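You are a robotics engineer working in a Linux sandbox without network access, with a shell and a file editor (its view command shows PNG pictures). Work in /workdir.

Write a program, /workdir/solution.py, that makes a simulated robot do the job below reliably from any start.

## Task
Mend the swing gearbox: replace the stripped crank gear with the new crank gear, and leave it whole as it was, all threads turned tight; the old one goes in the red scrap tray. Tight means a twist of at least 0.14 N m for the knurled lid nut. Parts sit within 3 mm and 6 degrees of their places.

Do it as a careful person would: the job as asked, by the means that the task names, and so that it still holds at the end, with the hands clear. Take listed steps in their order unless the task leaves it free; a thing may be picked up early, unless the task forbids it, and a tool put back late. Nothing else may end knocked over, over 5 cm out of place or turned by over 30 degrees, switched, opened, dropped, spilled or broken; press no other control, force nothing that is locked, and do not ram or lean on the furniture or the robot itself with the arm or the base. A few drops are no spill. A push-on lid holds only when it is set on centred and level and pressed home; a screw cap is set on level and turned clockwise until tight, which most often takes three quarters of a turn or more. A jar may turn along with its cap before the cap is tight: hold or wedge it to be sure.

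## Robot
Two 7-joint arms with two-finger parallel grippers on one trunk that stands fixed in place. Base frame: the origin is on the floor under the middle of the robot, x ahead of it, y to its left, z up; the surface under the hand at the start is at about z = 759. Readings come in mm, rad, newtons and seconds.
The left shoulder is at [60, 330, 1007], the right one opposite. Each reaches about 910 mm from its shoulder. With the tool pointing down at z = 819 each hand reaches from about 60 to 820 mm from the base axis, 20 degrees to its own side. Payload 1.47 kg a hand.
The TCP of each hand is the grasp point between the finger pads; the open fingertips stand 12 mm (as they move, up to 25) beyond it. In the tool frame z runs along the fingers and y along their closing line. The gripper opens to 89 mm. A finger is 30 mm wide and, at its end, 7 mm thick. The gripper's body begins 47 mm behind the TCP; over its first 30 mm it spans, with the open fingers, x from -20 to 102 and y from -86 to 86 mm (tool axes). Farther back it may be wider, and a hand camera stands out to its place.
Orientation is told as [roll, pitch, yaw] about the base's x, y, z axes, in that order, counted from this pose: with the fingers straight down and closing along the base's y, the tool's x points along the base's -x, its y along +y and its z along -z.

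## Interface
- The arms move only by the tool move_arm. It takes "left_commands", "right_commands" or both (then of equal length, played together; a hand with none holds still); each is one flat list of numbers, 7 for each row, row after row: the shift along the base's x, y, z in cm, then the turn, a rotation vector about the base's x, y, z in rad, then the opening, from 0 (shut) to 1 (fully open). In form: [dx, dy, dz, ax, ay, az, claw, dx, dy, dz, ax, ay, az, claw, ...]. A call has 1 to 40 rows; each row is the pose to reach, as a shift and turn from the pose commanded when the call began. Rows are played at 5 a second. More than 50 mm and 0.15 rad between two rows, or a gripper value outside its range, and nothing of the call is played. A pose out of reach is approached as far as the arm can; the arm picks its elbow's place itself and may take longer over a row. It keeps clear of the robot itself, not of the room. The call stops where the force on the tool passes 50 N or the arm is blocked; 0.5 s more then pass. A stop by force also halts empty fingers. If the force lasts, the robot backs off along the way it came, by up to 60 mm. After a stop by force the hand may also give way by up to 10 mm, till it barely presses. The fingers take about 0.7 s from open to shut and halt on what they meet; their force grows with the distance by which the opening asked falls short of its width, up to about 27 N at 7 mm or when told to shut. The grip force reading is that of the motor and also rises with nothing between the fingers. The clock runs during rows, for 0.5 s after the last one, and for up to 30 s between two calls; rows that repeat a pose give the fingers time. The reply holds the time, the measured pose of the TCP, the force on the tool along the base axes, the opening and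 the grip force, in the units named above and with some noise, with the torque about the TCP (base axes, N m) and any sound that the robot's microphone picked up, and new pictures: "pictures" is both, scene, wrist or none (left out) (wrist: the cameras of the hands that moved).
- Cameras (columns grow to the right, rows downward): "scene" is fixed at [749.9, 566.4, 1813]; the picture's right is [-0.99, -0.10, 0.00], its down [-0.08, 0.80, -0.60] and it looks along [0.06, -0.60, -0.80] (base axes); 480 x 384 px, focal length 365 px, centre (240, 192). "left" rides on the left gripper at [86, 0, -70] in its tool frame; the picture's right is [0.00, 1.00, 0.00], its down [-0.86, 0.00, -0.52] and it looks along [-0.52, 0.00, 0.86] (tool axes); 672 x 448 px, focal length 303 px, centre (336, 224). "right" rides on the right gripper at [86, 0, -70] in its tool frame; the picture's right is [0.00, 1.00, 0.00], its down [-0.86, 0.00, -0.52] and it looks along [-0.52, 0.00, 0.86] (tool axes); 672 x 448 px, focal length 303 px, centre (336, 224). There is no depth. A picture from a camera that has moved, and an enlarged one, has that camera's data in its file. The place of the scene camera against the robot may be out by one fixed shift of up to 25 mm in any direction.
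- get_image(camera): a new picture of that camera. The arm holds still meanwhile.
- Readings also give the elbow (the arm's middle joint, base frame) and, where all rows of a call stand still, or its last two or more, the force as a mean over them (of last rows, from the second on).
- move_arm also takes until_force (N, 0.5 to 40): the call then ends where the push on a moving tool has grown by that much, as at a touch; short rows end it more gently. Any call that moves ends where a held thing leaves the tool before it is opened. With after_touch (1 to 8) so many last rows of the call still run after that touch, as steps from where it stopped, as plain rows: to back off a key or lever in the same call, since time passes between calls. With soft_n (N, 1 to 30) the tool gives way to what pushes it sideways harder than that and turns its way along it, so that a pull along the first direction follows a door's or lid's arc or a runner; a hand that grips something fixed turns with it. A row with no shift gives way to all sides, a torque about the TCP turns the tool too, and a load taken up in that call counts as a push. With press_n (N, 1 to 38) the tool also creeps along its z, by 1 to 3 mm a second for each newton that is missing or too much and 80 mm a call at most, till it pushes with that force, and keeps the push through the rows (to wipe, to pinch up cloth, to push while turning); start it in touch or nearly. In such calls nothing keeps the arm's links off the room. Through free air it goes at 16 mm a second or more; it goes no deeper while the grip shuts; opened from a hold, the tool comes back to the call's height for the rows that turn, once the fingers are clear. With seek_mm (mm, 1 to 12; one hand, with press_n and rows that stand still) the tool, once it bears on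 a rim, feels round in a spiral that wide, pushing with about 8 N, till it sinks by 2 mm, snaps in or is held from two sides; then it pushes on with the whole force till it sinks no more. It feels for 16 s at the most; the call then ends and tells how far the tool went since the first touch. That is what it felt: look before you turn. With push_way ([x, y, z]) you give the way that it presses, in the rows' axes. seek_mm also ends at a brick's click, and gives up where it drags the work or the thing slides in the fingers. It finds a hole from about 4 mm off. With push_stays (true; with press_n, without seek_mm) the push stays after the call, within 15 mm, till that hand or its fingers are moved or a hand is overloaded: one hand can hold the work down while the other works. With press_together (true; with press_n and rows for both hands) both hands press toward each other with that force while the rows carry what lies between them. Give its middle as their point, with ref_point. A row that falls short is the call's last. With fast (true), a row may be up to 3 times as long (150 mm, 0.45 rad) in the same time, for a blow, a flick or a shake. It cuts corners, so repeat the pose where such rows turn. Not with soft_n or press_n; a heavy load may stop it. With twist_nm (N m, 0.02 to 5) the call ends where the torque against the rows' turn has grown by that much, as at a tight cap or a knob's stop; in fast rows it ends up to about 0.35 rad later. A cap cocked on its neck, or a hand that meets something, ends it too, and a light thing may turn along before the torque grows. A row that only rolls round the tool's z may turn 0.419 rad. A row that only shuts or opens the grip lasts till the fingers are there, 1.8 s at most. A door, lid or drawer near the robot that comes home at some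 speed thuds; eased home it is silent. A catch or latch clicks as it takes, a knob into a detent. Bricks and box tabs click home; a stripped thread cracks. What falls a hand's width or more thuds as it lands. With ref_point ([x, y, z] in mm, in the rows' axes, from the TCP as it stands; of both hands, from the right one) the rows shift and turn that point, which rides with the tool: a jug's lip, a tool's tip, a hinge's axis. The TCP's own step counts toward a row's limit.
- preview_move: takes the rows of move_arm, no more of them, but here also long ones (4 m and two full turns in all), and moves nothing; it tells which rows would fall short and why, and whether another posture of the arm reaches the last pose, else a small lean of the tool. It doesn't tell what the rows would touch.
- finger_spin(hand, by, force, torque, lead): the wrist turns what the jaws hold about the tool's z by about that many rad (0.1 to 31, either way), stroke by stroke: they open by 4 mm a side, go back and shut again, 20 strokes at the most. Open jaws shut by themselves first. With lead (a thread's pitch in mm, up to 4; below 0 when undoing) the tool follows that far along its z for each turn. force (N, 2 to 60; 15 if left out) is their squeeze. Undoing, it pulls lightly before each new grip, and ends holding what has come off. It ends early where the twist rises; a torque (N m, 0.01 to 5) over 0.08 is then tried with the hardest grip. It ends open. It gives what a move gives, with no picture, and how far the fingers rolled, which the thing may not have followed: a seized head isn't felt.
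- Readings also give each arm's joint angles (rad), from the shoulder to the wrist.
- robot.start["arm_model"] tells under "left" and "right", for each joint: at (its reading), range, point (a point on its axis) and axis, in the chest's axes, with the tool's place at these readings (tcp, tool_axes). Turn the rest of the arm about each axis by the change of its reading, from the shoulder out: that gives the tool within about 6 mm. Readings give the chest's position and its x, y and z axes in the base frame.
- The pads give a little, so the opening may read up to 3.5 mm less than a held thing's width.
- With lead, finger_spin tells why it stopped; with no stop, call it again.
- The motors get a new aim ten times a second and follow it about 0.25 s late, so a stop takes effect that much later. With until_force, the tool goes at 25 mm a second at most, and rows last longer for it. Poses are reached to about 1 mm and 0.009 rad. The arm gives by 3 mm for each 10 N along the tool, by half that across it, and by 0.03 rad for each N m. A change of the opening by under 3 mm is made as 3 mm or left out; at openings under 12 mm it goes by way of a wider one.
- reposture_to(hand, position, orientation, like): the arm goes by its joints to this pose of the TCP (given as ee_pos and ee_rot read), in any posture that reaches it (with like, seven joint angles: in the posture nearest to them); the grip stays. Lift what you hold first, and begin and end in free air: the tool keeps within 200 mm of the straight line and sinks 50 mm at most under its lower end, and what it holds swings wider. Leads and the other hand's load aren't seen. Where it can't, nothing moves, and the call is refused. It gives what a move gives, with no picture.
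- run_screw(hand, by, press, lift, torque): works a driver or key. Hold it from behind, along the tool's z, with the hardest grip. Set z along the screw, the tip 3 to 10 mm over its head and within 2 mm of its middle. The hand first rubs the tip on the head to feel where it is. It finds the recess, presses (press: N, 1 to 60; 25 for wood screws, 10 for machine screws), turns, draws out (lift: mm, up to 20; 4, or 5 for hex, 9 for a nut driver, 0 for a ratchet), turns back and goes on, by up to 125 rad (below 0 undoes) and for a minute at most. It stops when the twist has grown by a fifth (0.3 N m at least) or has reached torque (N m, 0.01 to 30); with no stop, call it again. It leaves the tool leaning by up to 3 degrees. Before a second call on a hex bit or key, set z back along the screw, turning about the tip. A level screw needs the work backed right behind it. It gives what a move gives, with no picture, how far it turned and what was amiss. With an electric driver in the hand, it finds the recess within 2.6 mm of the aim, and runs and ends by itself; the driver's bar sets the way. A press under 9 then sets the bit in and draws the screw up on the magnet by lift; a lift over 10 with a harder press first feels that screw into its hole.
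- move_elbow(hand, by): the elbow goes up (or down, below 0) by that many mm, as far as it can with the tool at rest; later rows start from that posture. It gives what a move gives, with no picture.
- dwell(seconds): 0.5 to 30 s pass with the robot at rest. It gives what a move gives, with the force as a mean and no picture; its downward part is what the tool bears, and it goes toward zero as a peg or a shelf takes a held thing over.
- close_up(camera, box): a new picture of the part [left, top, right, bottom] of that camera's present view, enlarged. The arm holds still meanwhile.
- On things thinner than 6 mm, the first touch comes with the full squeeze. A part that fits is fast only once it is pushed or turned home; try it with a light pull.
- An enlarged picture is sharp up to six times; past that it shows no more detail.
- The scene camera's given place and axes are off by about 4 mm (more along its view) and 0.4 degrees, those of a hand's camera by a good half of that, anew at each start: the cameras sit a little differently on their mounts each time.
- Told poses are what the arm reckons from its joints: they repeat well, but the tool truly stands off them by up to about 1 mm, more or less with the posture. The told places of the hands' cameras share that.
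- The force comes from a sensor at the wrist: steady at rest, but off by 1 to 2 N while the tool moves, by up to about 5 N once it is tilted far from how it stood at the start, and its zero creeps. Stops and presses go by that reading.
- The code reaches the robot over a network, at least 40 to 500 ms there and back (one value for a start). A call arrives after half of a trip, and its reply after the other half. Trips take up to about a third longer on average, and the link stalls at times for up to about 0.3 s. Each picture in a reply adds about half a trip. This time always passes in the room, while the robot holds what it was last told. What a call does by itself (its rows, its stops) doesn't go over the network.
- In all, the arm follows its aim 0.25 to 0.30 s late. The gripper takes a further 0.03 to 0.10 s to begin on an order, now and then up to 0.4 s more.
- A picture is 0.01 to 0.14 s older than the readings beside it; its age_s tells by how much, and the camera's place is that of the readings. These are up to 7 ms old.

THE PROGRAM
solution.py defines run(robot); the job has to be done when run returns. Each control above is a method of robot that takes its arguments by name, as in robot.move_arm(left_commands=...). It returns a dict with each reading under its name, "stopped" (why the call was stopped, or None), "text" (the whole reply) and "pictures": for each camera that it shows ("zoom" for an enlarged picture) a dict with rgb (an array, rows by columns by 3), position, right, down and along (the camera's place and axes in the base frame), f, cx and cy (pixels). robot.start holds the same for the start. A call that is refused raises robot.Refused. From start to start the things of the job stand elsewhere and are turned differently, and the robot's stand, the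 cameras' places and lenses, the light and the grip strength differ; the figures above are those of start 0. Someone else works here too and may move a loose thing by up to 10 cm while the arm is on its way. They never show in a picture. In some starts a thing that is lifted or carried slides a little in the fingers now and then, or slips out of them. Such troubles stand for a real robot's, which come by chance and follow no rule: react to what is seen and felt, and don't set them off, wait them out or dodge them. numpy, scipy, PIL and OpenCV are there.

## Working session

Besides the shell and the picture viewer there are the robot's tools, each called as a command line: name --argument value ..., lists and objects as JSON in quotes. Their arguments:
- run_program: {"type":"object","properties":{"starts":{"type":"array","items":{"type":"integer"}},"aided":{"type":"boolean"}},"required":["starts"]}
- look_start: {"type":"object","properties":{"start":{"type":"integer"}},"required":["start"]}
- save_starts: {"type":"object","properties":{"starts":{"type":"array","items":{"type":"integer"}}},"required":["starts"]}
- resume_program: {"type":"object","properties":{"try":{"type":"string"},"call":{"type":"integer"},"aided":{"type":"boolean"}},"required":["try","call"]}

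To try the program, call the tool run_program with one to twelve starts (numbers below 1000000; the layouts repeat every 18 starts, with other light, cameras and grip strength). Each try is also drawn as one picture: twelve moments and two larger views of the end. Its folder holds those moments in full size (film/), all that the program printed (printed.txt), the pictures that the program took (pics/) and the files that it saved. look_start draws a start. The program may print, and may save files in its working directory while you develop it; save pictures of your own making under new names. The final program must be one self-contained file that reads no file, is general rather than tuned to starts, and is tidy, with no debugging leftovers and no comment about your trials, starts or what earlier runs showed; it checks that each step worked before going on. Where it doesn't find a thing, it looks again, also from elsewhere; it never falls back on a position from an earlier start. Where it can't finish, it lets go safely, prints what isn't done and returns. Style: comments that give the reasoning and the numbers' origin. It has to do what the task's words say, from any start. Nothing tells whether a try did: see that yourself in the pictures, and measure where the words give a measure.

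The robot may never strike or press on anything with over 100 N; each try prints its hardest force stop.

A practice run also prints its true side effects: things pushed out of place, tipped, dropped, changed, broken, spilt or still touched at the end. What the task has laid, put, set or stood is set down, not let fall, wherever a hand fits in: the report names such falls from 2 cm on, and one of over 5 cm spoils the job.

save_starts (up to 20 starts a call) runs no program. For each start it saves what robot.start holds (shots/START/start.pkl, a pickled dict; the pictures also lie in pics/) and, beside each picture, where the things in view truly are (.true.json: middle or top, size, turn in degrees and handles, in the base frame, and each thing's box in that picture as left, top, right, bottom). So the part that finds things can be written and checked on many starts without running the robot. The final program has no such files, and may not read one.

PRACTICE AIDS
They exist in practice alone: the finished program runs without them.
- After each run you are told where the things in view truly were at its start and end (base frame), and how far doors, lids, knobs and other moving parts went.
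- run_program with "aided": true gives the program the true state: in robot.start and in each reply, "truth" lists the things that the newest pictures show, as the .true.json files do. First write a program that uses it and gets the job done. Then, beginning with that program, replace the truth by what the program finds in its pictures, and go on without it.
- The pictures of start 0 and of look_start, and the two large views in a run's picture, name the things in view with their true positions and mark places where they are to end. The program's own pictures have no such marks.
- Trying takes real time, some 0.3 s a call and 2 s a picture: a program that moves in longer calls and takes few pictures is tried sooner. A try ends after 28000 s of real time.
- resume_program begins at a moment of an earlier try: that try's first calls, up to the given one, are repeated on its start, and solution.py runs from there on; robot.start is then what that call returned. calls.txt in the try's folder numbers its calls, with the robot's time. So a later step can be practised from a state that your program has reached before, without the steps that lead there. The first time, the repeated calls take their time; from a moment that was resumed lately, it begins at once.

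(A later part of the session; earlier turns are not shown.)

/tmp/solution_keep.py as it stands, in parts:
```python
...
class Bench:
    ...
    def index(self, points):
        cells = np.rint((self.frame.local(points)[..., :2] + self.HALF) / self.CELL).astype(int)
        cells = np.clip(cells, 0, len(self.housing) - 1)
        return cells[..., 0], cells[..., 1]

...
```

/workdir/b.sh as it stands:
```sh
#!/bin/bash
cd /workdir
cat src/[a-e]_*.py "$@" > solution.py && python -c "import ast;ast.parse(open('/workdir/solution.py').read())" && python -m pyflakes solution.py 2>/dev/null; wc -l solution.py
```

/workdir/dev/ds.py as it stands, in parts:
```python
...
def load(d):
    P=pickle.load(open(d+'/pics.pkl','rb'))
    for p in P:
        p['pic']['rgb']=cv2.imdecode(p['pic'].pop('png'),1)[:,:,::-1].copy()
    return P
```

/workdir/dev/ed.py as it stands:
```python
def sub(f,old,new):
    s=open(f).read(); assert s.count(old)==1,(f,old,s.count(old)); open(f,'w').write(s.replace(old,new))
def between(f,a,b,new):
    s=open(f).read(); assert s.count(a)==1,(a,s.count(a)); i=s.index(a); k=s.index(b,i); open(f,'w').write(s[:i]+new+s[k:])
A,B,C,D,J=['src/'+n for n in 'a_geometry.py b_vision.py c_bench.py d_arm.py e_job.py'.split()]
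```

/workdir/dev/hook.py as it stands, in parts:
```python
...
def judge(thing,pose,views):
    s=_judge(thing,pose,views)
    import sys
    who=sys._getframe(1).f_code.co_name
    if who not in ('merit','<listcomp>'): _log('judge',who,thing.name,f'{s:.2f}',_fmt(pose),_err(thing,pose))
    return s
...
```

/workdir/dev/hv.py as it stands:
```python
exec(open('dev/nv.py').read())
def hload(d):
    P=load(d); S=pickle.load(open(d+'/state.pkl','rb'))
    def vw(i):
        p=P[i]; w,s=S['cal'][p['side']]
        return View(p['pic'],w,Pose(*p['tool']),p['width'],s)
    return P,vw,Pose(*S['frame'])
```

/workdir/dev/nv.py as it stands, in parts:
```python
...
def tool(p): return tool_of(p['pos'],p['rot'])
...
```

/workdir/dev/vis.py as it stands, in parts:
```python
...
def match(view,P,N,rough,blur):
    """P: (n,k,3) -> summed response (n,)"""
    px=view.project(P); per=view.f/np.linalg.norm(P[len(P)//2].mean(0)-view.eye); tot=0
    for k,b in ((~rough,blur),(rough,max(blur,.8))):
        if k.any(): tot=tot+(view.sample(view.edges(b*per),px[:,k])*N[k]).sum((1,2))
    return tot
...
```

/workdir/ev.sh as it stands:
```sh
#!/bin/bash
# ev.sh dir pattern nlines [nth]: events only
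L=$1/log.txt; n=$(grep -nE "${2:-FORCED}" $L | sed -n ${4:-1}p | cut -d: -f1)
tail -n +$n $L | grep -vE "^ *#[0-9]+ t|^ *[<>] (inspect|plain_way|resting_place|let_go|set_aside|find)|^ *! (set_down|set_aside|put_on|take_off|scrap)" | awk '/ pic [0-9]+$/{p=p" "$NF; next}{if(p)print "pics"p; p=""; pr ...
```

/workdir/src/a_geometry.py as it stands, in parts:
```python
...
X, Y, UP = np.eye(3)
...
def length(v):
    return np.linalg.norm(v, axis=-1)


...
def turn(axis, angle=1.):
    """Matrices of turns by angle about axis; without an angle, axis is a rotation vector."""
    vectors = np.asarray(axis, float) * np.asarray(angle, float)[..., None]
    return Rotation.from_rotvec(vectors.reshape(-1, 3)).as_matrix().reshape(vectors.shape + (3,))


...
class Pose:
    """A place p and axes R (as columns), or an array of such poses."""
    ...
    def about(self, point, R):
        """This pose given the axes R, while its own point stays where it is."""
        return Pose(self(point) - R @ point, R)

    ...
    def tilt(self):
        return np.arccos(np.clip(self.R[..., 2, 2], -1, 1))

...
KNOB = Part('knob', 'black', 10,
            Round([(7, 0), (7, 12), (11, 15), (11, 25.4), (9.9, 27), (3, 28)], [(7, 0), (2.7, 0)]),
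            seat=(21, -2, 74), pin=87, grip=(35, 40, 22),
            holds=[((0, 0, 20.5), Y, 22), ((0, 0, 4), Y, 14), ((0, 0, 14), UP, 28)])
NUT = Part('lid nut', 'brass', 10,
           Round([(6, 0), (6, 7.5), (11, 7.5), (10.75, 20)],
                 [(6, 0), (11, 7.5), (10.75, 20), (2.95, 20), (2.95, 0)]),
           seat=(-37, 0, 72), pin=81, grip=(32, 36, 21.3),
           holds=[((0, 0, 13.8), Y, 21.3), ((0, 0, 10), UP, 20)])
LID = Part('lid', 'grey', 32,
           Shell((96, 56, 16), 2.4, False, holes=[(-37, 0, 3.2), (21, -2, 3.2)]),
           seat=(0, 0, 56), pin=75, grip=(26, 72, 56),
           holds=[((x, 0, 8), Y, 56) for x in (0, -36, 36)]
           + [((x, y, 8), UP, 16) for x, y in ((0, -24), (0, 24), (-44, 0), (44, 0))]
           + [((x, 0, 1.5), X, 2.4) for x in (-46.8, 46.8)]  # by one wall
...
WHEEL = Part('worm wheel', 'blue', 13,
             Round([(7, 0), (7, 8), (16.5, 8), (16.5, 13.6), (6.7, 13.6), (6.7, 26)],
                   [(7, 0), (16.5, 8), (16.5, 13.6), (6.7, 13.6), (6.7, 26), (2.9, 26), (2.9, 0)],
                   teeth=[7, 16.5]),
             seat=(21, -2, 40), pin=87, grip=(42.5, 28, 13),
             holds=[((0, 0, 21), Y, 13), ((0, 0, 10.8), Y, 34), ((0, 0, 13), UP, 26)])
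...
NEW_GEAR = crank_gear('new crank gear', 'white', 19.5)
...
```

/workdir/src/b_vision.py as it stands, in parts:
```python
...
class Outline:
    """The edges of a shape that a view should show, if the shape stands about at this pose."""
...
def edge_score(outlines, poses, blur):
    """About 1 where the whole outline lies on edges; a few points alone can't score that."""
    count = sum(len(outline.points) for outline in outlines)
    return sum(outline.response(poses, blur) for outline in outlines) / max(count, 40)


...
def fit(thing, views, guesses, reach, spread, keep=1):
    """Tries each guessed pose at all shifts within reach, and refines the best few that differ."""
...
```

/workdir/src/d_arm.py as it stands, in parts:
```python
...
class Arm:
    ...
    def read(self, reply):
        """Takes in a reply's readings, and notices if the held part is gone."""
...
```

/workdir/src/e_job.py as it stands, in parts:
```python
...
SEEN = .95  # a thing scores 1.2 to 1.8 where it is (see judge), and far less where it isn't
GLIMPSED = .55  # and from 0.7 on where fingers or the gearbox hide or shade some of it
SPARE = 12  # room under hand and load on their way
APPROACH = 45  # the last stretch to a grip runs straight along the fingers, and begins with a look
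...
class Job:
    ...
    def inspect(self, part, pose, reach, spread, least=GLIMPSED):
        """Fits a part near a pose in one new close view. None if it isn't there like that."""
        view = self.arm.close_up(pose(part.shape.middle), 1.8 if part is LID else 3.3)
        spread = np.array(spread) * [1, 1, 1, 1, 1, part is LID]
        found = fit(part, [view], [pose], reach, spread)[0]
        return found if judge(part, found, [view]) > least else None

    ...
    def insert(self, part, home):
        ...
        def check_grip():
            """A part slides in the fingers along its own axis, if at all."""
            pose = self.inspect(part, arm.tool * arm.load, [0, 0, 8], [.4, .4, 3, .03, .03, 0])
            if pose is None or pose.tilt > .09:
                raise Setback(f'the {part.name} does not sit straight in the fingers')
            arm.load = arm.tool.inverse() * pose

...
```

View /workdir/runs/054_start61/film.png

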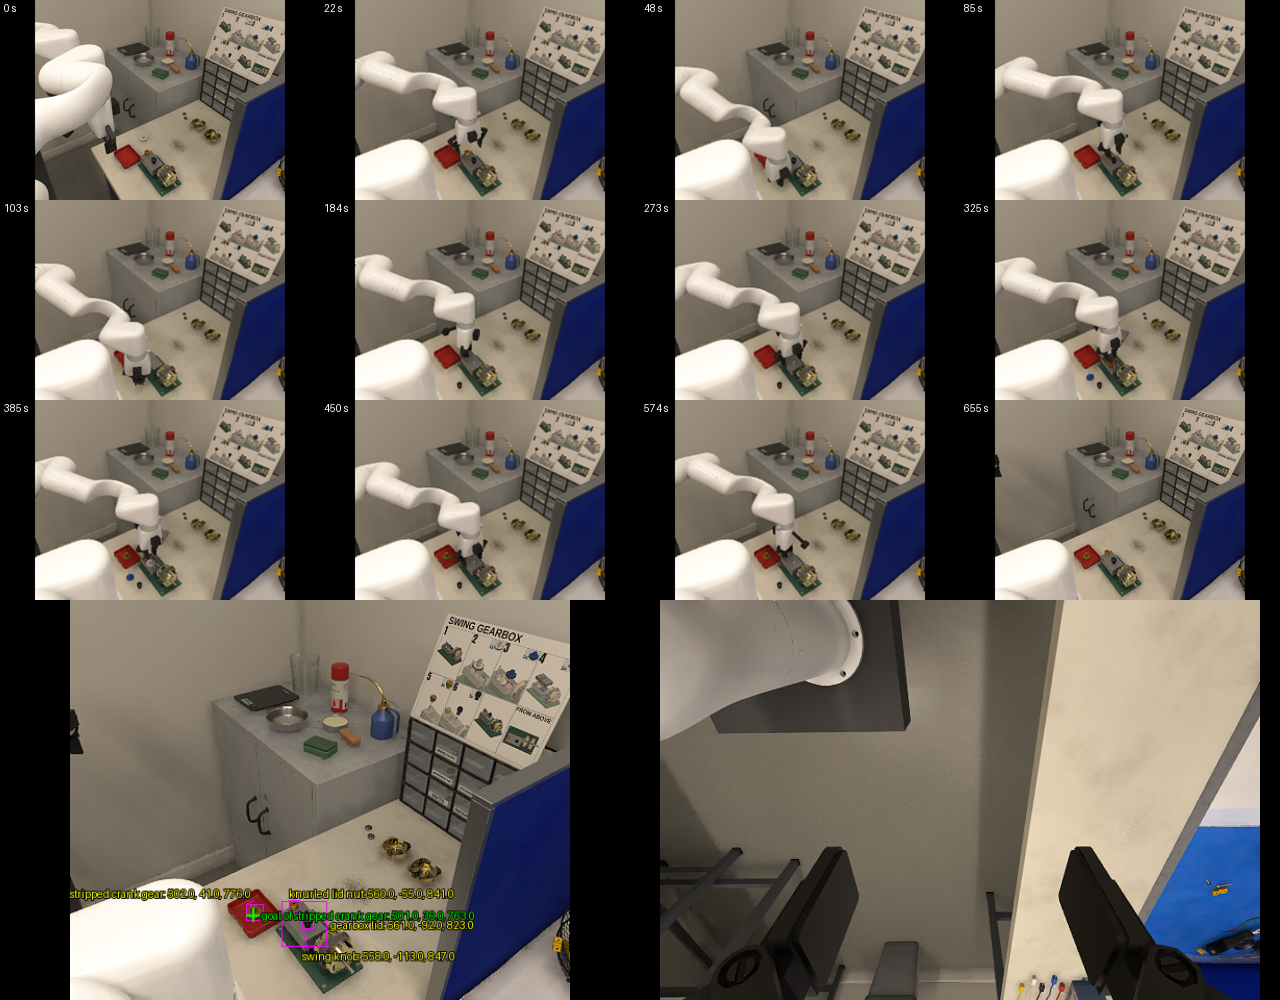

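run_program --starts '[64,65,66,67,68,69,70,71]' --aided true

```text
start 64: the program ran to its end; ended at 686 s after 203 calls; force stops 0; side effects: none; picture: runs/055_start64/film.png
truly, at the start (base frame, mm): new crank gear middle [493.0, 117.0, 772.0], turned 38.0 degrees; gearbox lid middle [567.0, -58.0, 823.0], turned -45.0 degrees; knurled lid nut middle [541.0, -32.0, 841.0], turned -45.0 degrees; swing knob middle [581.0, -74.0, 847.0], turned -45.0 degrees; swing scrap top [422.0, -20.0, 763.0], turned -92.0 degrees; red scrap tray middle [422.0, -20.0, 771.0], turned -92.0 degrees; new ball bearing middle [686.0, 333.0, 762.0], turned -45.0 degrees; new ball bearing middle [675.0, 371.0, 762.0], turned -45.0 degrees; bare end shield middle [756.0, 276.0, 771.0], turned -25.0 degrees
truly, at the end (base frame, mm): new crank gear middle [561.0, -55.0, 812.0], turned 23.0 degrees; gearbox lid middle [568.0, -58.0, 823.0], turned -46.0 degrees; knurled lid nut middle [541.0, -32.0, 841.0], turned -39.0 degrees; swing knob middle [581.0, -74.0, 847.0], turned -59.0 degrees; stripped crank gear middle [421.0, -10.0, 776.0], turned -45.0 degrees; swing scrap top [422.0, -20.0, 763.0], turned -92.0 degrees
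truly, parts that move: press ram slides from 0 (shut) to 44 (open) mm: -0 at the start, -0 to -0 on the way, -0 at the end; press lever turns from 0 (shut) to 115 (open) degrees: -0 at the start, -0 to -0 on the way, -0 at the end
The gearbox is mended.
calls 203 clock 685.8 cpu 32

start 65: the program ran to its end; ended at 637 s after 201 calls; force stops 0; side effects: none; picture: runs/055_start65/film.png
truly, at the start (base frame, mm): new crank gear middle [516.0, 151.0, 772.0], turned 71.0 degrees; gearbox lid middle [560.0, -92.0, 823.0], turned -90.0 degrees; knurled lid nut middle [560.0, -55.0, 841.0], turned -90.0 degrees; swing knob middle [558.0, -113.0, 847.0], turned -90.0 degrees; swing scrap top [470.0, -16.0, 763.0], turned -102.0 degrees; red scrap tray middle [470.0, -16.0, 771.0], turned -102.0 degrees
truly, at the end (base frame, mm): new crank gear middle [558.0, -86.0, 812.0], turned 56.0 degrees; gearbox lid middle [560.0, -92.0, 823.0], turned -90.0 degrees; knurled lid nut middle [560.0, -55.0, 841.0], turned -47.0 degrees; swing knob middle [558.0, -113.0, 847.0], turned -90.0 degrees; stripped crank gear middle [470.0, -22.0, 776.0], turned -75.0 degrees; swing scrap top [470.0, -16.0, 763.0], turned -102.0 degrees
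truly, parts that move: press ram slides from 0 (shut) to 44 (open) mm: -0 at the start, -0 to -0 on the way, -0 at the end; press lever turns from 0 (shut) to 115 (open) degrees: -0 at the start, -0 to -0 on the way, -0 at the end
The gearbox is mended.
calls 201 clock 636.4 cpu 32

start 66: the program ran to its end; ended at 641 s after 214 calls; force stops 0; side effects: none; picture: runs/055_start66/film.png
truly, at the start (base frame, mm): new crank gear middle [649.0, 28.0, 772.0], turned -41.0 degrees; gearbox lid middle [610.0, -142.0, 823.0], turned -90.0 degrees; knurled lid nut middle [610.0, -105.0, 841.0], turned -90.0 degrees; swing knob middle [608.0, -163.0, 847.0], turned -90.0 degrees; swing scrap top [531.0, -23.0, 763.0], turned 49.0 degrees; red scrap tray middle [531.0, -23.0, 771.0], turned 49.0 degrees
truly, at the end (base frame, mm): new crank gear middle [608.0, -136.0, 812.0], turned -54.0 degrees; gearbox lid middle [611.0, -142.0, 823.0], turned -90.0 degrees; knurled lid nut middle [610.0, -105.0, 841.0], turned 62.0 degrees; swing knob middle [608.0, -163.0, 847.0], turned -75.0 degrees; stripped crank gear middle [536.0, -16.0, 776.0], turned -105.0 degrees; swing scrap top [531.0, -22.0, 763.0], turned 49.0 degrees
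truly, parts that move: press ram slides from 0 (shut) to 44 (open) mm: -0 at the start, -0 to -0 on the way, -0 at the end; press lever turns from 0 (shut) to 115 (open) degrees: -0 at the start, -0 to -0 on the way, -0 at the end
push the knob home: the knob is not where it was; trying again
The gearbox is mended.
calls 214 clock 641.3 cpu 44

start 67: the program ran to its end; ended at 634 s after 203 calls; force stops 0; side effects: none; picture: runs/055_start67/film.png
truly, at the start (base frame, mm): new crank gear middle [696.0, -96.0, 772.0], turned -96.0 degrees; gearbox lid middle [610.0, -92.0, 823.0], turned -90.0 degrees; knurled lid nut middle [610.0, -55.0, 841.0], turned -90.0 degrees; swing knob middle [608.0, -113.0, 847.0], turned -90.0 degrees; swing scrap top [538.0, 21.0, 763.0], turned 41.0 degrees; red scrap tray middle [538.0, 21.0, 771.0], turned 41.0 degrees
truly, at the end (base frame, mm): new crank gear middle [608.0, -86.0, 812.0], turned -90.0 degrees; gearbox lid middle [610.0, -92.0, 823.0], turned -90.0 degrees; knurled lid nut middle [610.0, -55.0, 841.0], turned -38.0 degrees; swing knob middle [608.0, -113.0, 847.0], turned -90.0 degrees; stripped crank gear middle [544.0, 29.0, 776.0], turned -105.0 degrees; swing scrap top [539.0, 21.0, 763.0], turned 41.0 degrees
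truly, parts that move: press ram slides from 0 (shut) to 44 (open) mm: -0 at the start, -0 to -0 on the way, -0 at the end
The gearbox is mended.
calls 203 clock 633.6 cpu 33

start 68: the program ran to its end; ended at 604 s after 201 calls; force stops 0; side effects: none; picture: runs/055_start68/film.png
truly, at the start (base frame, mm): new crank gear middle [571.0, 67.0, 772.0], turned -12.0 degrees; gearbox lid middle [510.0, -92.0, 823.0], turned -90.0 degrees; knurled lid nut middle [510.0, -55.0, 841.0], turned -90.0 degrees; swing knob middle [508.0, -113.0, 847.0], turned -90.0 degrees; swing scrap top [461.0, 63.0, 763.0], turned -78.0 degrees; red scrap tray middle [461.0, 63.0, 771.0], turned -78.0 degrees
truly, at the end (base frame, mm): new crank gear middle [508.0, -86.0, 812.0], turned -27.0 degrees; worm wheel middle [508.0, -113.0, 812.0], turned -105.0 degrees; gearbox lid middle [511.0, -92.0, 823.0], turned -90.0 degrees; knurled lid nut middle [510.0, -55.0, 841.0], turned -102.0 degrees; swing knob middle [508.0, -113.0, 847.0], turned -90.0 degrees; stripped crank gear middle [464.0, 53.0, 776.0], turned -90.0 degrees; swing scrap top [461.0, 63.0, 763.0], turned -78.0 degrees
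truly, parts that move: press ram slides from 0 (shut) to 44 (open) mm: -0 at the start, -0 to -0 on the way, -0 at the end; press lever turns from 0 (shut) to 115 (open) degrees: -0 at the start, -0 to -0 on the way, -0 at the end
The gearbox is mended.
calls 201 clock 603.5 cpu 32

start 69: the program ran to its end; ended at 639 s after 202 calls; force stops 0; side effects: none; picture: runs/055_start69/film.png
truly, at the start (base frame, mm): new crank gear middle [689.0, -8.0, 772.0], turned 33.0 degrees; gearbox lid middle [660.0, -92.0, 823.0], turned -90.0 degrees; knurled lid nut middle [660.0, -55.0, 841.0], turned -90.0 degrees; swing knob middle [658.0, -113.0, 847.0], turned -90.0 degrees; swing scrap top [568.0, 112.0, 763.0], turned -70.0 degrees; red scrap tray middle [568.0, 112.0, 771.0], turned -70.0 degrees
truly, at the end (base frame, mm): new crank gear middle [658.0, -86.0, 812.0], turned 34.0 degrees; gearbox lid middle [660.0, -92.0, 823.0], turned -90.0 degrees; knurled lid nut middle [660.0, -55.0, 841.0], turned -62.0 degrees; swing knob middle [658.0, -113.0, 847.0], turned -60.0 degrees; stripped crank gear middle [571.0, 106.0, 776.0], turned -90.0 degrees; swing scrap top [568.0, 112.0, 763.0], turned -70.0 degrees
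truly, parts that move: press ram slides from 0 (shut) to 44 (open) mm: -0 at the start, -0 to -0 on the way, -0 at the end
The gearbox is mended.
calls 202 clock 638.6 cpu 32

start 70: the program ran to its end; ended at 652 s after 214 calls; force stops 0; side effects: none; picture: runs/055_start70/film.png
truly, at the start (base frame, mm): new crank gear middle [413.0, -307.0, 772.0], turned -55.0 degrees; gearbox lid middle [510.0, -192.0, 823.0], turned -90.0 degrees; knurled lid nut middle [510.0, -155.0, 841.0], turned -90.0 degrees; swing knob middle [508.0, -213.0, 847.0], turned -90.0 degrees; swing scrap top [605.0, -58.0, 763.0], turned -26.0 degrees; red scrap tray middle [605.0, -58.0, 771.0], turned -26.0 degrees
truly, at the end (base frame, mm): new crank gear middle [508.0, -186.0, 812.0], turned -42.0 degrees; gearbox lid middle [511.0, -191.0, 823.0], turned -90.0 degrees; knurled lid nut middle [510.0, -155.0, 841.0], turned -69.0 degrees; swing knob middle [508.0, -213.0, 847.0], turned -90.0 degrees; stripped crank gear middle [600.0, -58.0, 776.0], turned -90.0 degrees; swing scrap top [605.0, -58.0, 763.0], turned -26.0 degrees
truly, parts that move: press ram slides from 0 (shut) to 44 (open) mm: -0 at the start, -0 to -0 on the way, -0 at the end; press lever turns from 0 (shut) to 115 (open) degrees: -0 at the start, -0 to -0 on the way, -0 at the end
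The gearbox is mended.
calls 214 clock 651.5 cpu 52

start 71: the program ran to its end; ended at 641 s after 208 calls; force stops 0; side effects: none; picture: runs/055_start71/film.png
truly, at the start (base frame, mm): new crank gear middle [472.0, -200.0, 772.0], turned -108.0 degrees; gearbox lid middle [560.0, -192.0, 823.0], turned -90.0 degrees; knurled lid nut middle [560.0, -155.0, 841.0], turned -90.0 degrees; swing knob middle [558.0, -213.0, 847.0], turned -90.0 degrees; swing scrap top [532.0, -52.0, 763.0], turned -83.0 degrees; red scrap tray middle [532.0, -52.0, 771.0], turned -83.0 degrees
truly, at the end (base frame, mm): new crank gear middle [558.0, -186.0, 812.0], turned -107.0 degrees; gearbox lid middle [561.0, -192.0, 823.0], turned -90.0 degrees; knurled lid nut middle [560.0, -155.0, 841.0], turned 17.0 degrees; swing knob middle [558.0, -213.0, 847.0], turned -89.0 degrees; stripped crank gear middle [535.0, -62.0, 776.0], turned -60.0 degrees; swing scrap top [532.0, -52.0, 763.0], turned -83.0 degrees
truly, parts that move: press ram slides from 0 (shut) to 44 (open) mm: -0 at the start, -0 to -0 on the way, -0 at the end; press lever turns from 0 (shut) to 115 (open) degrees: -0 at the start, -0 to -0 on the way, -0 at the end
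The gearbox is mended.
calls 208 clock 640.6 cpu 33
```

```bash
cd /workdir && cat > dev/margins.py <<'EOF'
import sys,re,glob,collections
import numpy as np
S=collections.defaultdict(list)
for d in sys.argv[1:]:
    stack=[]
    for l in open(d+'/log.txt'):
        dep=len(l)-len(l.lstrip()); t=l.split()
        if not t: continue
        if t[0]=='>':
            stack=stack[:dep]+[t[1]]
        elif t[0]=='judge':
            m=re.match(r'\s*judge (\S+) (.*?) (-?\d\.\d\d) <.*?>(?: ERR \[(.*)\])?',l)
            ctx=[x for x in stack[:dep] if x not in('inspect',)]
            e=np.array(m[4].split(),float) if m[4] else np.zeros(3)
            S[(ctx[-1] if ctx else '',m[1],m[2])].append((float(m[3]),d[5:],np.hypot(*e[:2]),e[2]))
        elif t[0]=='recognise':
            m=re.match(r'\s*recognise (.*?) \[.*?\] (-?\d\.\d\d) <.*?>(?: ERR \[(.*)\])?',l)
            e=np.array(m[3].split(),float) if m[3] else np.zeros(3)
            S[('rec','',m[1])].append((float(m[2]),d[5:],np.hypot(*e[:2]),e[2]))
for k,v in sorted(S.items()):
    v.sort(); s=np.array([x[0] for x in v])
    print(k,len(v),'med %.2f'%np.median(s),'low',[(x[0],x[1]) for x in v[:3]],'err %.1f/%.1f'%(np.median([x[2] for x in v]),max(x[2] for x in v if x[0]>.55) if s.max()>.55 else 0))
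EOF
python dev/margins.py runs/053* runs/054* runs/055*; ./ev.sh runs/055_start70 "^> survey" 40
```

```text
('fit_tray', '<genexpr>', 'scrap tray') 48 med 1.35 low [(0.77, '054_start60'), (0.78, '055_start69'), (0.88, '055_start68')] err 2.0/15.2
('insert', 'inspect', 'knob') 12 med 1.42 low [(1.29, '054_start61'), (1.31, '055_start64'), (1.33, '055_start66')] err 0.8/1.2
('insert', 'inspect', 'lid') 12 med 1.34 low [(1.18, '054_start60'), (1.26, '053_start62'), (1.32, '054_start55')] err 0.8/1.4
('insert', 'inspect', 'lid nut') 12 med 1.54 low [(1.31, '053_start62'), (1.34, '055_start70'), (1.35, '055_start71')] err 0.9/1.4
('insert', 'inspect', 'new crank gear') 12 med 0.70 low [(0.59, '055_start70'), (0.6, '054_start55'), (0.63, '055_start68')] err 0.7/1.8
('insert', 'inspect', 'worm wheel') 12 med 1.10 low [(0.99, '055_start68'), (1.0, '055_start64'), (1.08, '054_start61')] err 0.6/1.8
('measure_gearbox', 'foot_of', 'knob') 36 med 1.82 low [(1.49, '055_start64'), (1.59, '053_start62'), (1.65, '054_start61')] err 1.2/3.2
('measure_gearbox', 'foot_of', 'lid nut') 36 med 1.62 low [(1.42, '055_start64'), (1.45, '054_start55'), (1.49, '055_start67')] err 0.8/2.9
('put_on', 'inspect', 'knob') 12 med 1.79 low [(1.7, '055_start67'), (1.76, '055_start71'), (1.77, '055_start64')] err 0.8/1.2
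('put_on', 'inspect', 'lid') 12 med 1.68 low [(1.6, '053_start62'), (1.62, '054_start55'), (1.63, '055_start64')] err 0.9/1.6
('put_on', 'inspect', 'lid nut') 12 med 1.54 low [(1.33, '053_start62'), (1.37, '055_start70'), (1.41, '055_start71')] err 0.7/1.1
('put_on', 'inspect', 'new crank gear') 12 med 1.35 low [(1.23, '055_start69'), (1.28, '054_start60'), (1.29, '055_start70')] err 0.7/1.4
('put_on', 'inspect', 'worm wheel') 12 med 1.31 low [(1.2, '055_start65'), (1.25, '053_start62'), (1.29, '054_start55')] err 0.5/2.2
('rec', '', 'knob') 1 med 1.89 low [(1.89, '055_start66')] err 0.7/0.7
('rec', '', 'new crank gear') 14 med 1.44 low [(0.31, '055_start70'), (0.33, '055_start70'), (1.1, '055_start69')] err 1.0/1.4
('rec', '', 'worm wheel') 1 med 1.76 low [(1.76, '053_start62')] err 1.0/1.0
('scrap', 'inspect', 'stripped crank gear') 12 med 1.79 low [(1.76, '055_start64'), (1.77, '055_start66'), (1.78, '055_start65')] err 0.5/2.2
('survey', 'foot_of', 'knob') 12 med 1.55 low [(1.19, '054_start60'), (1.2, '053_start62'), (1.26, '055_start70')] err 1.0/1.7
('survey', 'foot_of', 'lid nut') 12 med 1.52 low [(1.31, '053_start62'), (1.32, '054_start60'), (1.42, '055_start70')] err 0.5/1.2
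('take', 'inspect', 'knob') 25 med 1.82 low [(0.02, '055_start66'), (1.69, '055_start64'), (1.73, '055_start66')] err 0.9/1.9
('take', 'inspect', 'lid') 24 med 1.58 low [(1.47, '054_start55'), (1.47, '054_start60'), (1.5, '053_start62')] err 0.7/2.0
('take', 'inspect', 'lid nut') 24 med 1.61 low [(1.33, '053_start62'), (1.33, '055_start71'), (1.37, '053_start62')] err 0.7/1.6
('take', 'inspect', 'new crank gear') 12 med 1.50 low [(1.22, '054_start55'), (1.28, '055_start70'), (1.41, '054_start60')] err 0.8/2.0
('take', 'inspect', 'stripped crank gear') 12 med 1.62 low [(1.47, '054_start55'), (1.58, '055_start65'), (1.59, '054_start60')] err 0.7/1.5
('take', 'inspect', 'worm wheel') 25 med 1.40 low [(0.02, '053_start62'), (1.21, '055_start65'), (1.27, '053_start62')] err 0.6/1.7
> survey 
> first_sight 
< first_sight [<[ 510. -196. 759.] hd -87 tilt 0.0>,[v,v]] 1.3s 
> withdraw left 
pics 0 1 2 3 4 5
judge foot_of knob 1.26 <[ 508.1 -212.8 834.1] hd 0 tilt 0.0> ERR [0.13 0.22 1.11]
judge foot_of lid nut 1.42 <[ 510.2 -154.8 832. ] hd 0 tilt 0.0> ERR [0.19 0.15 0.96]
> set_frame [ 508.13 -212.78 834.11] [ 510.19 -154.85 831.96] 
> touch_bench 
< touch_bench 759.00 0.1s 
> measure_gearbox [v,v,v] 
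judge foot_of knob 1.82 <[ 508.2 -214.7 833. ] hd 0 tilt 0.0> ERR [ 0.24 -1.71 0. ]
judge foot_of lid nut 1.55 <[ 509.9 -155.6 831. ] hd 0 tilt 0.0> ERR [-0.13 -0.63 0. ]
judge foot_of knob 1.85 <[ 507.3 -213.1 833. ] hd 0 tilt 0.0> ERR [-0.73 -0.1 0. ]
judge foot_of lid nut 1.57 <[ 509.6 -154.3 831. ] hd 0 tilt 0.0> ERR [-0.44 0.7 0. ]
judge foot_of knob 1.87 <[ 508.7 -212.7 833. ] hd 0 tilt 0.0> ERR [0.71 0.34 0. ]
judge foot_of lid nut 1.67 <[ 510.6 -154.2 831. ] hd 0 tilt 0.0> ERR [0.63 0.84 0. ]
> set_frame [ 508.07 -213.49 833. ] [ 510.02 -154.7 831. ] 
> fit_tray [v,v,v] [578.8 -40.84 807. ] [0. 0.17 0.35 0.52 0.7 0.87 1.05 1.22 1.4 1.57 1.75 1.92 
judge <genexpr> scrap tray 1.37 <[602.7 -56.7 759. ] hd 154 tilt 0.0> ERR [-2.31 1.28 0.5 ]
judge <genexpr> scrap tray 1.14 <[604.3 -45.2 759. ] hd 65 tilt 0.0> ERR [-0.69 12.8 0.5 ]
< fit_tray True 0.6s 
pics 6 7 8
recognise new crank gear [ 345.05 -293.34 767. ] 0.31 <[ 325.1 -298.6 770.9] hd 178 tilt 97.2> ERR [-100.79 8.48 -2.77]
pics 9 10 11
recognise new crank gear [ 345.05 -372.09 767. ] 0.33 <[ 337.9 -376.9 782. ] yaw 1 lean 59> ERR [-63.96 -69.85 3.28]
pics 12 13 14
recognise new crank gear [ 405.05 -312.09 767. ] 1.55 <[ 413. -306.5 758.5] hd -0 tilt 0.6> ERR [-0.15 0.43 -0.45]
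< survey None 39.1s 
> take_off knob 
> take knob <[ 0. 0. 35.] yaw 0 lean 0> [40,22] 
pics 15
judge inspect knob 1.80 <[ 508.1 -213.5 833. ] hd -90 tilt 0.0> ERR [ 0.13 -0.46 -0. ]
> set_down <[ 624.1 -209.9 759. ] hd -90 tilt 0.0> 
> take_off lid nut 
> take lid nut <[ 0. 0. 32.] yaw 0 lean 0> [36,21.30] 
pics 16
judge inspect lid nut 1.42 <[ 510.2 -154.9 831. ] hd -90 tilt 0.0> ERR [ 0.15 0.12 -0. ]
> set_down <[479.9 -78.1 759. ] hd -120 tilt 0.0> 
> take_off lid 
```

```bash
cd /workdir && cat dev/oj.py; cat > /tmp/ih.py <<'EOF'
import pickle,re,cv2,numpy as np
ims=[]
for d in ['055_start70','054_start55','055_start68','053_start62']:
    L=open(f'runs/{d}/log.txt').read()
    i=L.index('> insert new crank gear')
    n=int(re.search(r'pic (\d+)',L[i:])[1])
    P=pickle.load(open(f'runs/{d}/pics.pkl','rb'))
    ims.append(cv2.imdecode(P[n]['pic']['png'],1))
    print(d,n,ims[-1].shape)
cv2.imwrite('v/ih.png',np.vstack([np.hstack(ims[:2]),np.hstack(ims[2:])]))
EOF
python /tmp/ih.py
```

```text
exec(open('dev/hv.py').read())
class Fake:
    class Refused(Exception): pass
    def __init__(s,start): s.start=pickle.load(open(f'shots/{start}/start.pkl','rb'))
    def preview_move(s,**k): return {'text':''}
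def ojob(d,main):
    P,vw,F=hload(d); st=int(d.split('start')[-1])%18
    j=Job(Fake(st)); j.frame=F; j.main=j.arm=j.arms[main=='right']
    j.map_bench([vw(i) for i in range(3)])
    j.fit_tray([vw(i) for i in range(3)],np.array(tr(P[0],'tray')['centre']),around(36)[:18])
    return j,P,vw,F
def put(j,part,xy,R=None):
    j.bench.note(part,Pose([*xy,j.bench.level],j.frame.R if R is None else R))
055_start70 24 (448, 672, 3)
054_start55 18 (448, 672, 3)
055_start68 18 (448, 672, 3)
053_start62 18 (448, 672, 3)
```

View /workdir/v/ih.png

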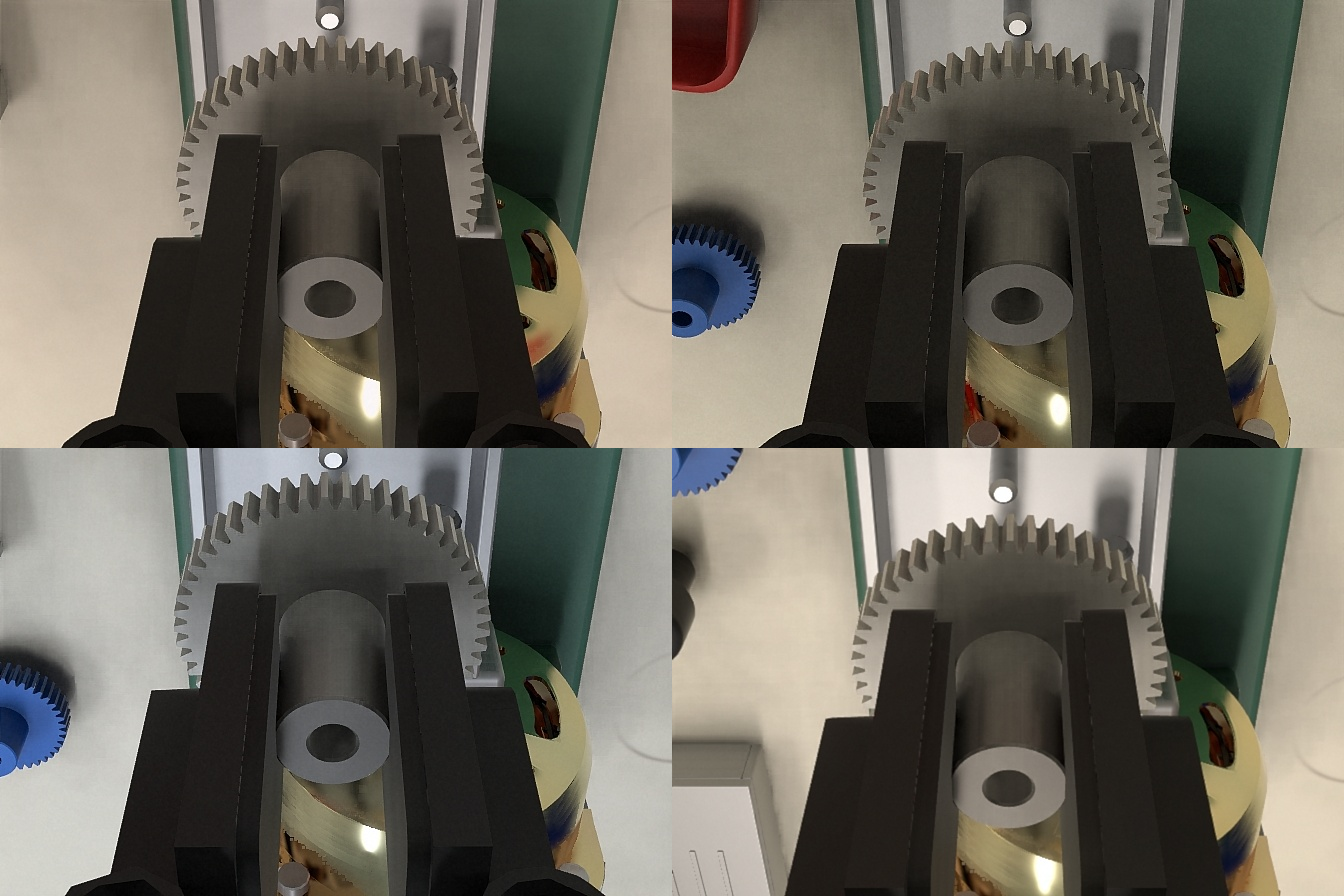

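```bash
cd /workdir && cat dev/hv.py; cat > /tmp/ih2.py <<'EOF'
exec(open('dev/oj.py').read())
import glob
for part in (NEW_GEAR,WHEEL,KNOB,NUT,LID):
  out=[]
  for d in sorted(glob.glob('runs/05[3-5]*')):
    L=open(d+'/log.txt').read()
    i=L.index('> insert '+part.name+' <')
    n=int(re.search(r'pic (\d+)',L[i:])[1])
    m=re.search(r'judge inspect .*? <\[(.*?)\] hd (-?\d+)',L[i:])
    P,vw,F=hload(d); v=vw(n)
    p=Pose(np.array(m[1].split(),float),turn(UP,np.radians(float(m[2]))))
    def f(g):
        q=fit(part,[v],[g],[0,0,8],np.array([.4,.4,3,.03,.03,0]))[0]
        e=float(edge_score([Outline(part.shape,q,v)],q[None],.25)[0]); return e,judge(part,q,[v])-e,q.tilt,length(q.p-p.p)
    top=UP*(part.shape.height-7)
    out.append([*f(p)[:2],*f(p+UP*6)[::3],*f(p.about(top,turn(v.tool.R[:,1],.15)@p.R))[:3:2],*f(p.about(top,turn(v.tool.R[:,1],.4)@p.R))[:3:2]])
  out=np.array(out); print(part.name,'edge colour | slid e,err | tilt.15 e,tilt | tilt.4 e,tilt'); print(out.min(0).round(2)); print(out.max(0).round(2))
EOF
python /tmp/ih2.py
```

```text
exec(open('dev/nv.py').read())
def hload(d):
    P=load(d); S=pickle.load(open(d+'/state.pkl','rb'))
    def vw(i):
        p=P[i]; w,s=S['cal'][p['side']]
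        return View(p['pic'],w,Pose(*p['tool']),p['width'],s)
    return P,vw,Pose(*S['frame'])
new crank gear edge colour | slid e,err | tilt.15 e,tilt | tilt.4 e,tilt
[ 0.69 -0.13  0.69  0.09  0.51  0.02  0.41  0.34]
[ 0.82 -0.02  0.82  0.55  0.81  0.14  0.52  0.43]
worm wheel edge colour | slid e,err | tilt.15 e,tilt | tilt.4 e,tilt
[ 0.93 -0.02  0.93  0.05  0.93  0.    0.59  0.34]
[1.02 0.13 1.02 0.61 1.03 0.02 0.69 0.37]
knob edge colour | slid e,err | tilt.15 e,tilt | tilt.4 e,tilt
[0.95 0.22 0.96 0.05 0.73 0.   0.27 0.3 ]
[1.15 0.41 1.16 1.41 1.14 0.1  0.41 0.37]
lid nut edge colour | slid e,err | tilt.15 e,tilt | tilt.4 e,tilt
[1.19 0.1  1.19 0.04 1.18 0.   0.23 0.32]
[1.3  0.6  1.3  0.51 1.3  0.02 0.34 0.42]
lid edge colour | slid e,err | tilt.15 e,tilt | tilt.4 e,tilt
[0.82 0.06 0.83 0.05 0.51 0.01 0.14 0.27]
[1.07 0.49 1.07 0.36 1.07 0.07 0.32 0.4 ]
```

```bash
cd /workdir && python - <<'EOF'
exec(open('dev/ed.py').read())
sub(J,"""GLIMPSED = .55  # and from 0.7 on where fingers or the gearbox hide or shade some of it
""","""GLIMPSED = .55  # and from 0.9 on where the gearbox hides some of it
SHADED = .35  # between the fingers its colour is lost in the shade, and its edges alone give 0.7
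""")
sub(J,"""            pose = self.inspect(part, arm.tool * arm.load, [0, 0, 8], [.4, .4, 3, .03, .03, 0])
""","""            spread = [.4, .4, 3, .03, .03, 0]
            pose = self.inspect(part, arm.tool * arm.load, [0, 0, 8], spread, SHADED)
""")
EOF
for d in runs/05[3-5]*; do grep -A2 "> fit_tray" $d/log.txt | grep judge | awk '{printf "%s ", $5}'; echo; done
```

```text
1.40 0.91 1.25 1.41 
1.54 1.01 1.27 1.41 
1.43 0.77 1.26 1.42 
1.45 1.04 1.33 1.43 
1.38 0.89 1.28 1.31 
1.60 0.93 1.33 1.47 
1.37 1.06 1.13 1.41 
1.40 0.90 1.30 1.40 
1.45 0.88 1.29 1.45 
1.29 0.78 1.29 1.44 
1.37 1.14 1.38 1.39 
1.38 1.38 1.34 1.43 
```

```bash
cd /workdir && for f in src/*.py; do awk -v f=$(basename $f) 'length>100{print f":"NR": "$0}' $f; done; ./b.sh; python - <<'EOF'
import re,ast
s=open('/workdir/solution.py').read()
t=ast.parse(s)
names=set()
for n in ast.walk(t):
    if isinstance(n,(ast.FunctionDef,ast.ClassDef)): names.add(n.name)
    if isinstance(n,ast.Name) and isinstance(n.ctx,ast.Store): names.add(n.id)
    if isinstance(n,ast.Attribute) and isinstance(n.ctx,ast.Store): names.add(n.attr)
print([n for n in names if len(re.findall(r'\b'+n+r'\b',s))<2])
EOF
```

```text
a_geometry.py:224:         self.size, self.wall, self.open_top, self.holes = np.array(size, float), wall, open_top, holes
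a_geometry.py:369:     """Points all over the fingers at these openings, the gripper's body, the camera and the wrist."""
b_vision.py:133:         within = shape.covers(screen[:, None] + np.linspace(-size, size, 21)[:, None] * sight).any(1)
b_vision.py:213:         return np.mean([judge(thing, near, [view]) for near, view in zip(nudged, views)]) - doubt(pose)
b_vision.py:244:     pattern = [('green', 3, np.vstack([grid(along, [-33, 55], [8]), grid([-55], [-20, 10, 40], [8])])),
b_vision.py:245:                ('bench', 1, np.vstack([grid(along, [-58, 81], [0]), grid([-80], [-20, 10, 40], [0])])),
b_vision.py:247:                ('brass', 1.5, grid([-37], [0], [84, 90])), ('black', 1, grid([21], [-2], [92, 100]))]
b_vision.py:248:     chances = [{colour: cv2.GaussianBlur(view.colours[colour], (0, 0), pitch / 2 * view.scale(centre))
b_vision.py:253:     green = sum(view.sample(cv2.GaussianBlur(chance['green'], (0, 0), 40 * view.scale(centre)), places)
c_bench.py:52:         self.clutter = ~self.top & (ranges > ndimage.maximum_filter1d(front, 5, mode='wrap')[bearing] + 30)
c_bench.py:80:                                         for thing, pose in self.where.items() if thing is not without], 0)
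c_bench.py:86:         return cv2.dilate(np.float32(heights), cv2.getStructuringElement(cv2.MORPH_ELLIPSE, (size, size)))
d_arm.py:54:         """The wrist's hinge lies 247 mm behind the TCP and 76 mm off the tool's axis (arm model)."""
d_arm.py:171:         return self.robot.get_image(camera=self.side)['pictures'][self.side], self.tool, self.opening
e_job.py:141:         # At 22 mm plus the spare it also clears a part that someone has moved to where none is known.
e_job.py:318:             for place in blobs(thing, views, self.frame.p, 330, bench.level, 3, bench.bias(thing, hand)):
e_job.py:351:             place, = blobs(part, close, place, 2 * part.bulk, bench.level, 1, bench.bias(part, place))
e_job.py:372:         return length(offset[:2]) < 6 and -4 < offset[2] < part.pin - part.seat[2] + 1 and pose.tilt < .1
e_job.py:375:         """At which of these tool poses the hand can come, shut, open and go without touching anything."""
e_job.py:450:                 + 30 * tools.angle_to(origin) * (PI - tools.tilt)  # leant, it turns with the whole arm
e_job.py:510:         if part is KNOB and pinned:  # a push fit holds with up to 30 N, and the arm gives under that
e_job.py:563:                 if arm.can_follow([start * Pose(-APPROACH * UP), start, start + 60 * UP, end + 60 * UP, end]):
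e_job.py:573:             if grip is not None and not (on_bench and self.locate(part).p[2] > self.bench.level + 2):
e_job.py:669:         if self.inspect(OLD_GEAR, bench.where[OLD_GEAR], [8, 8, 0], [2, 2, 0, 0, 0, 0], SEEN) is None:
1718 solution.py
['__getitem__', '__call__', '__add__', '__mul__']
```

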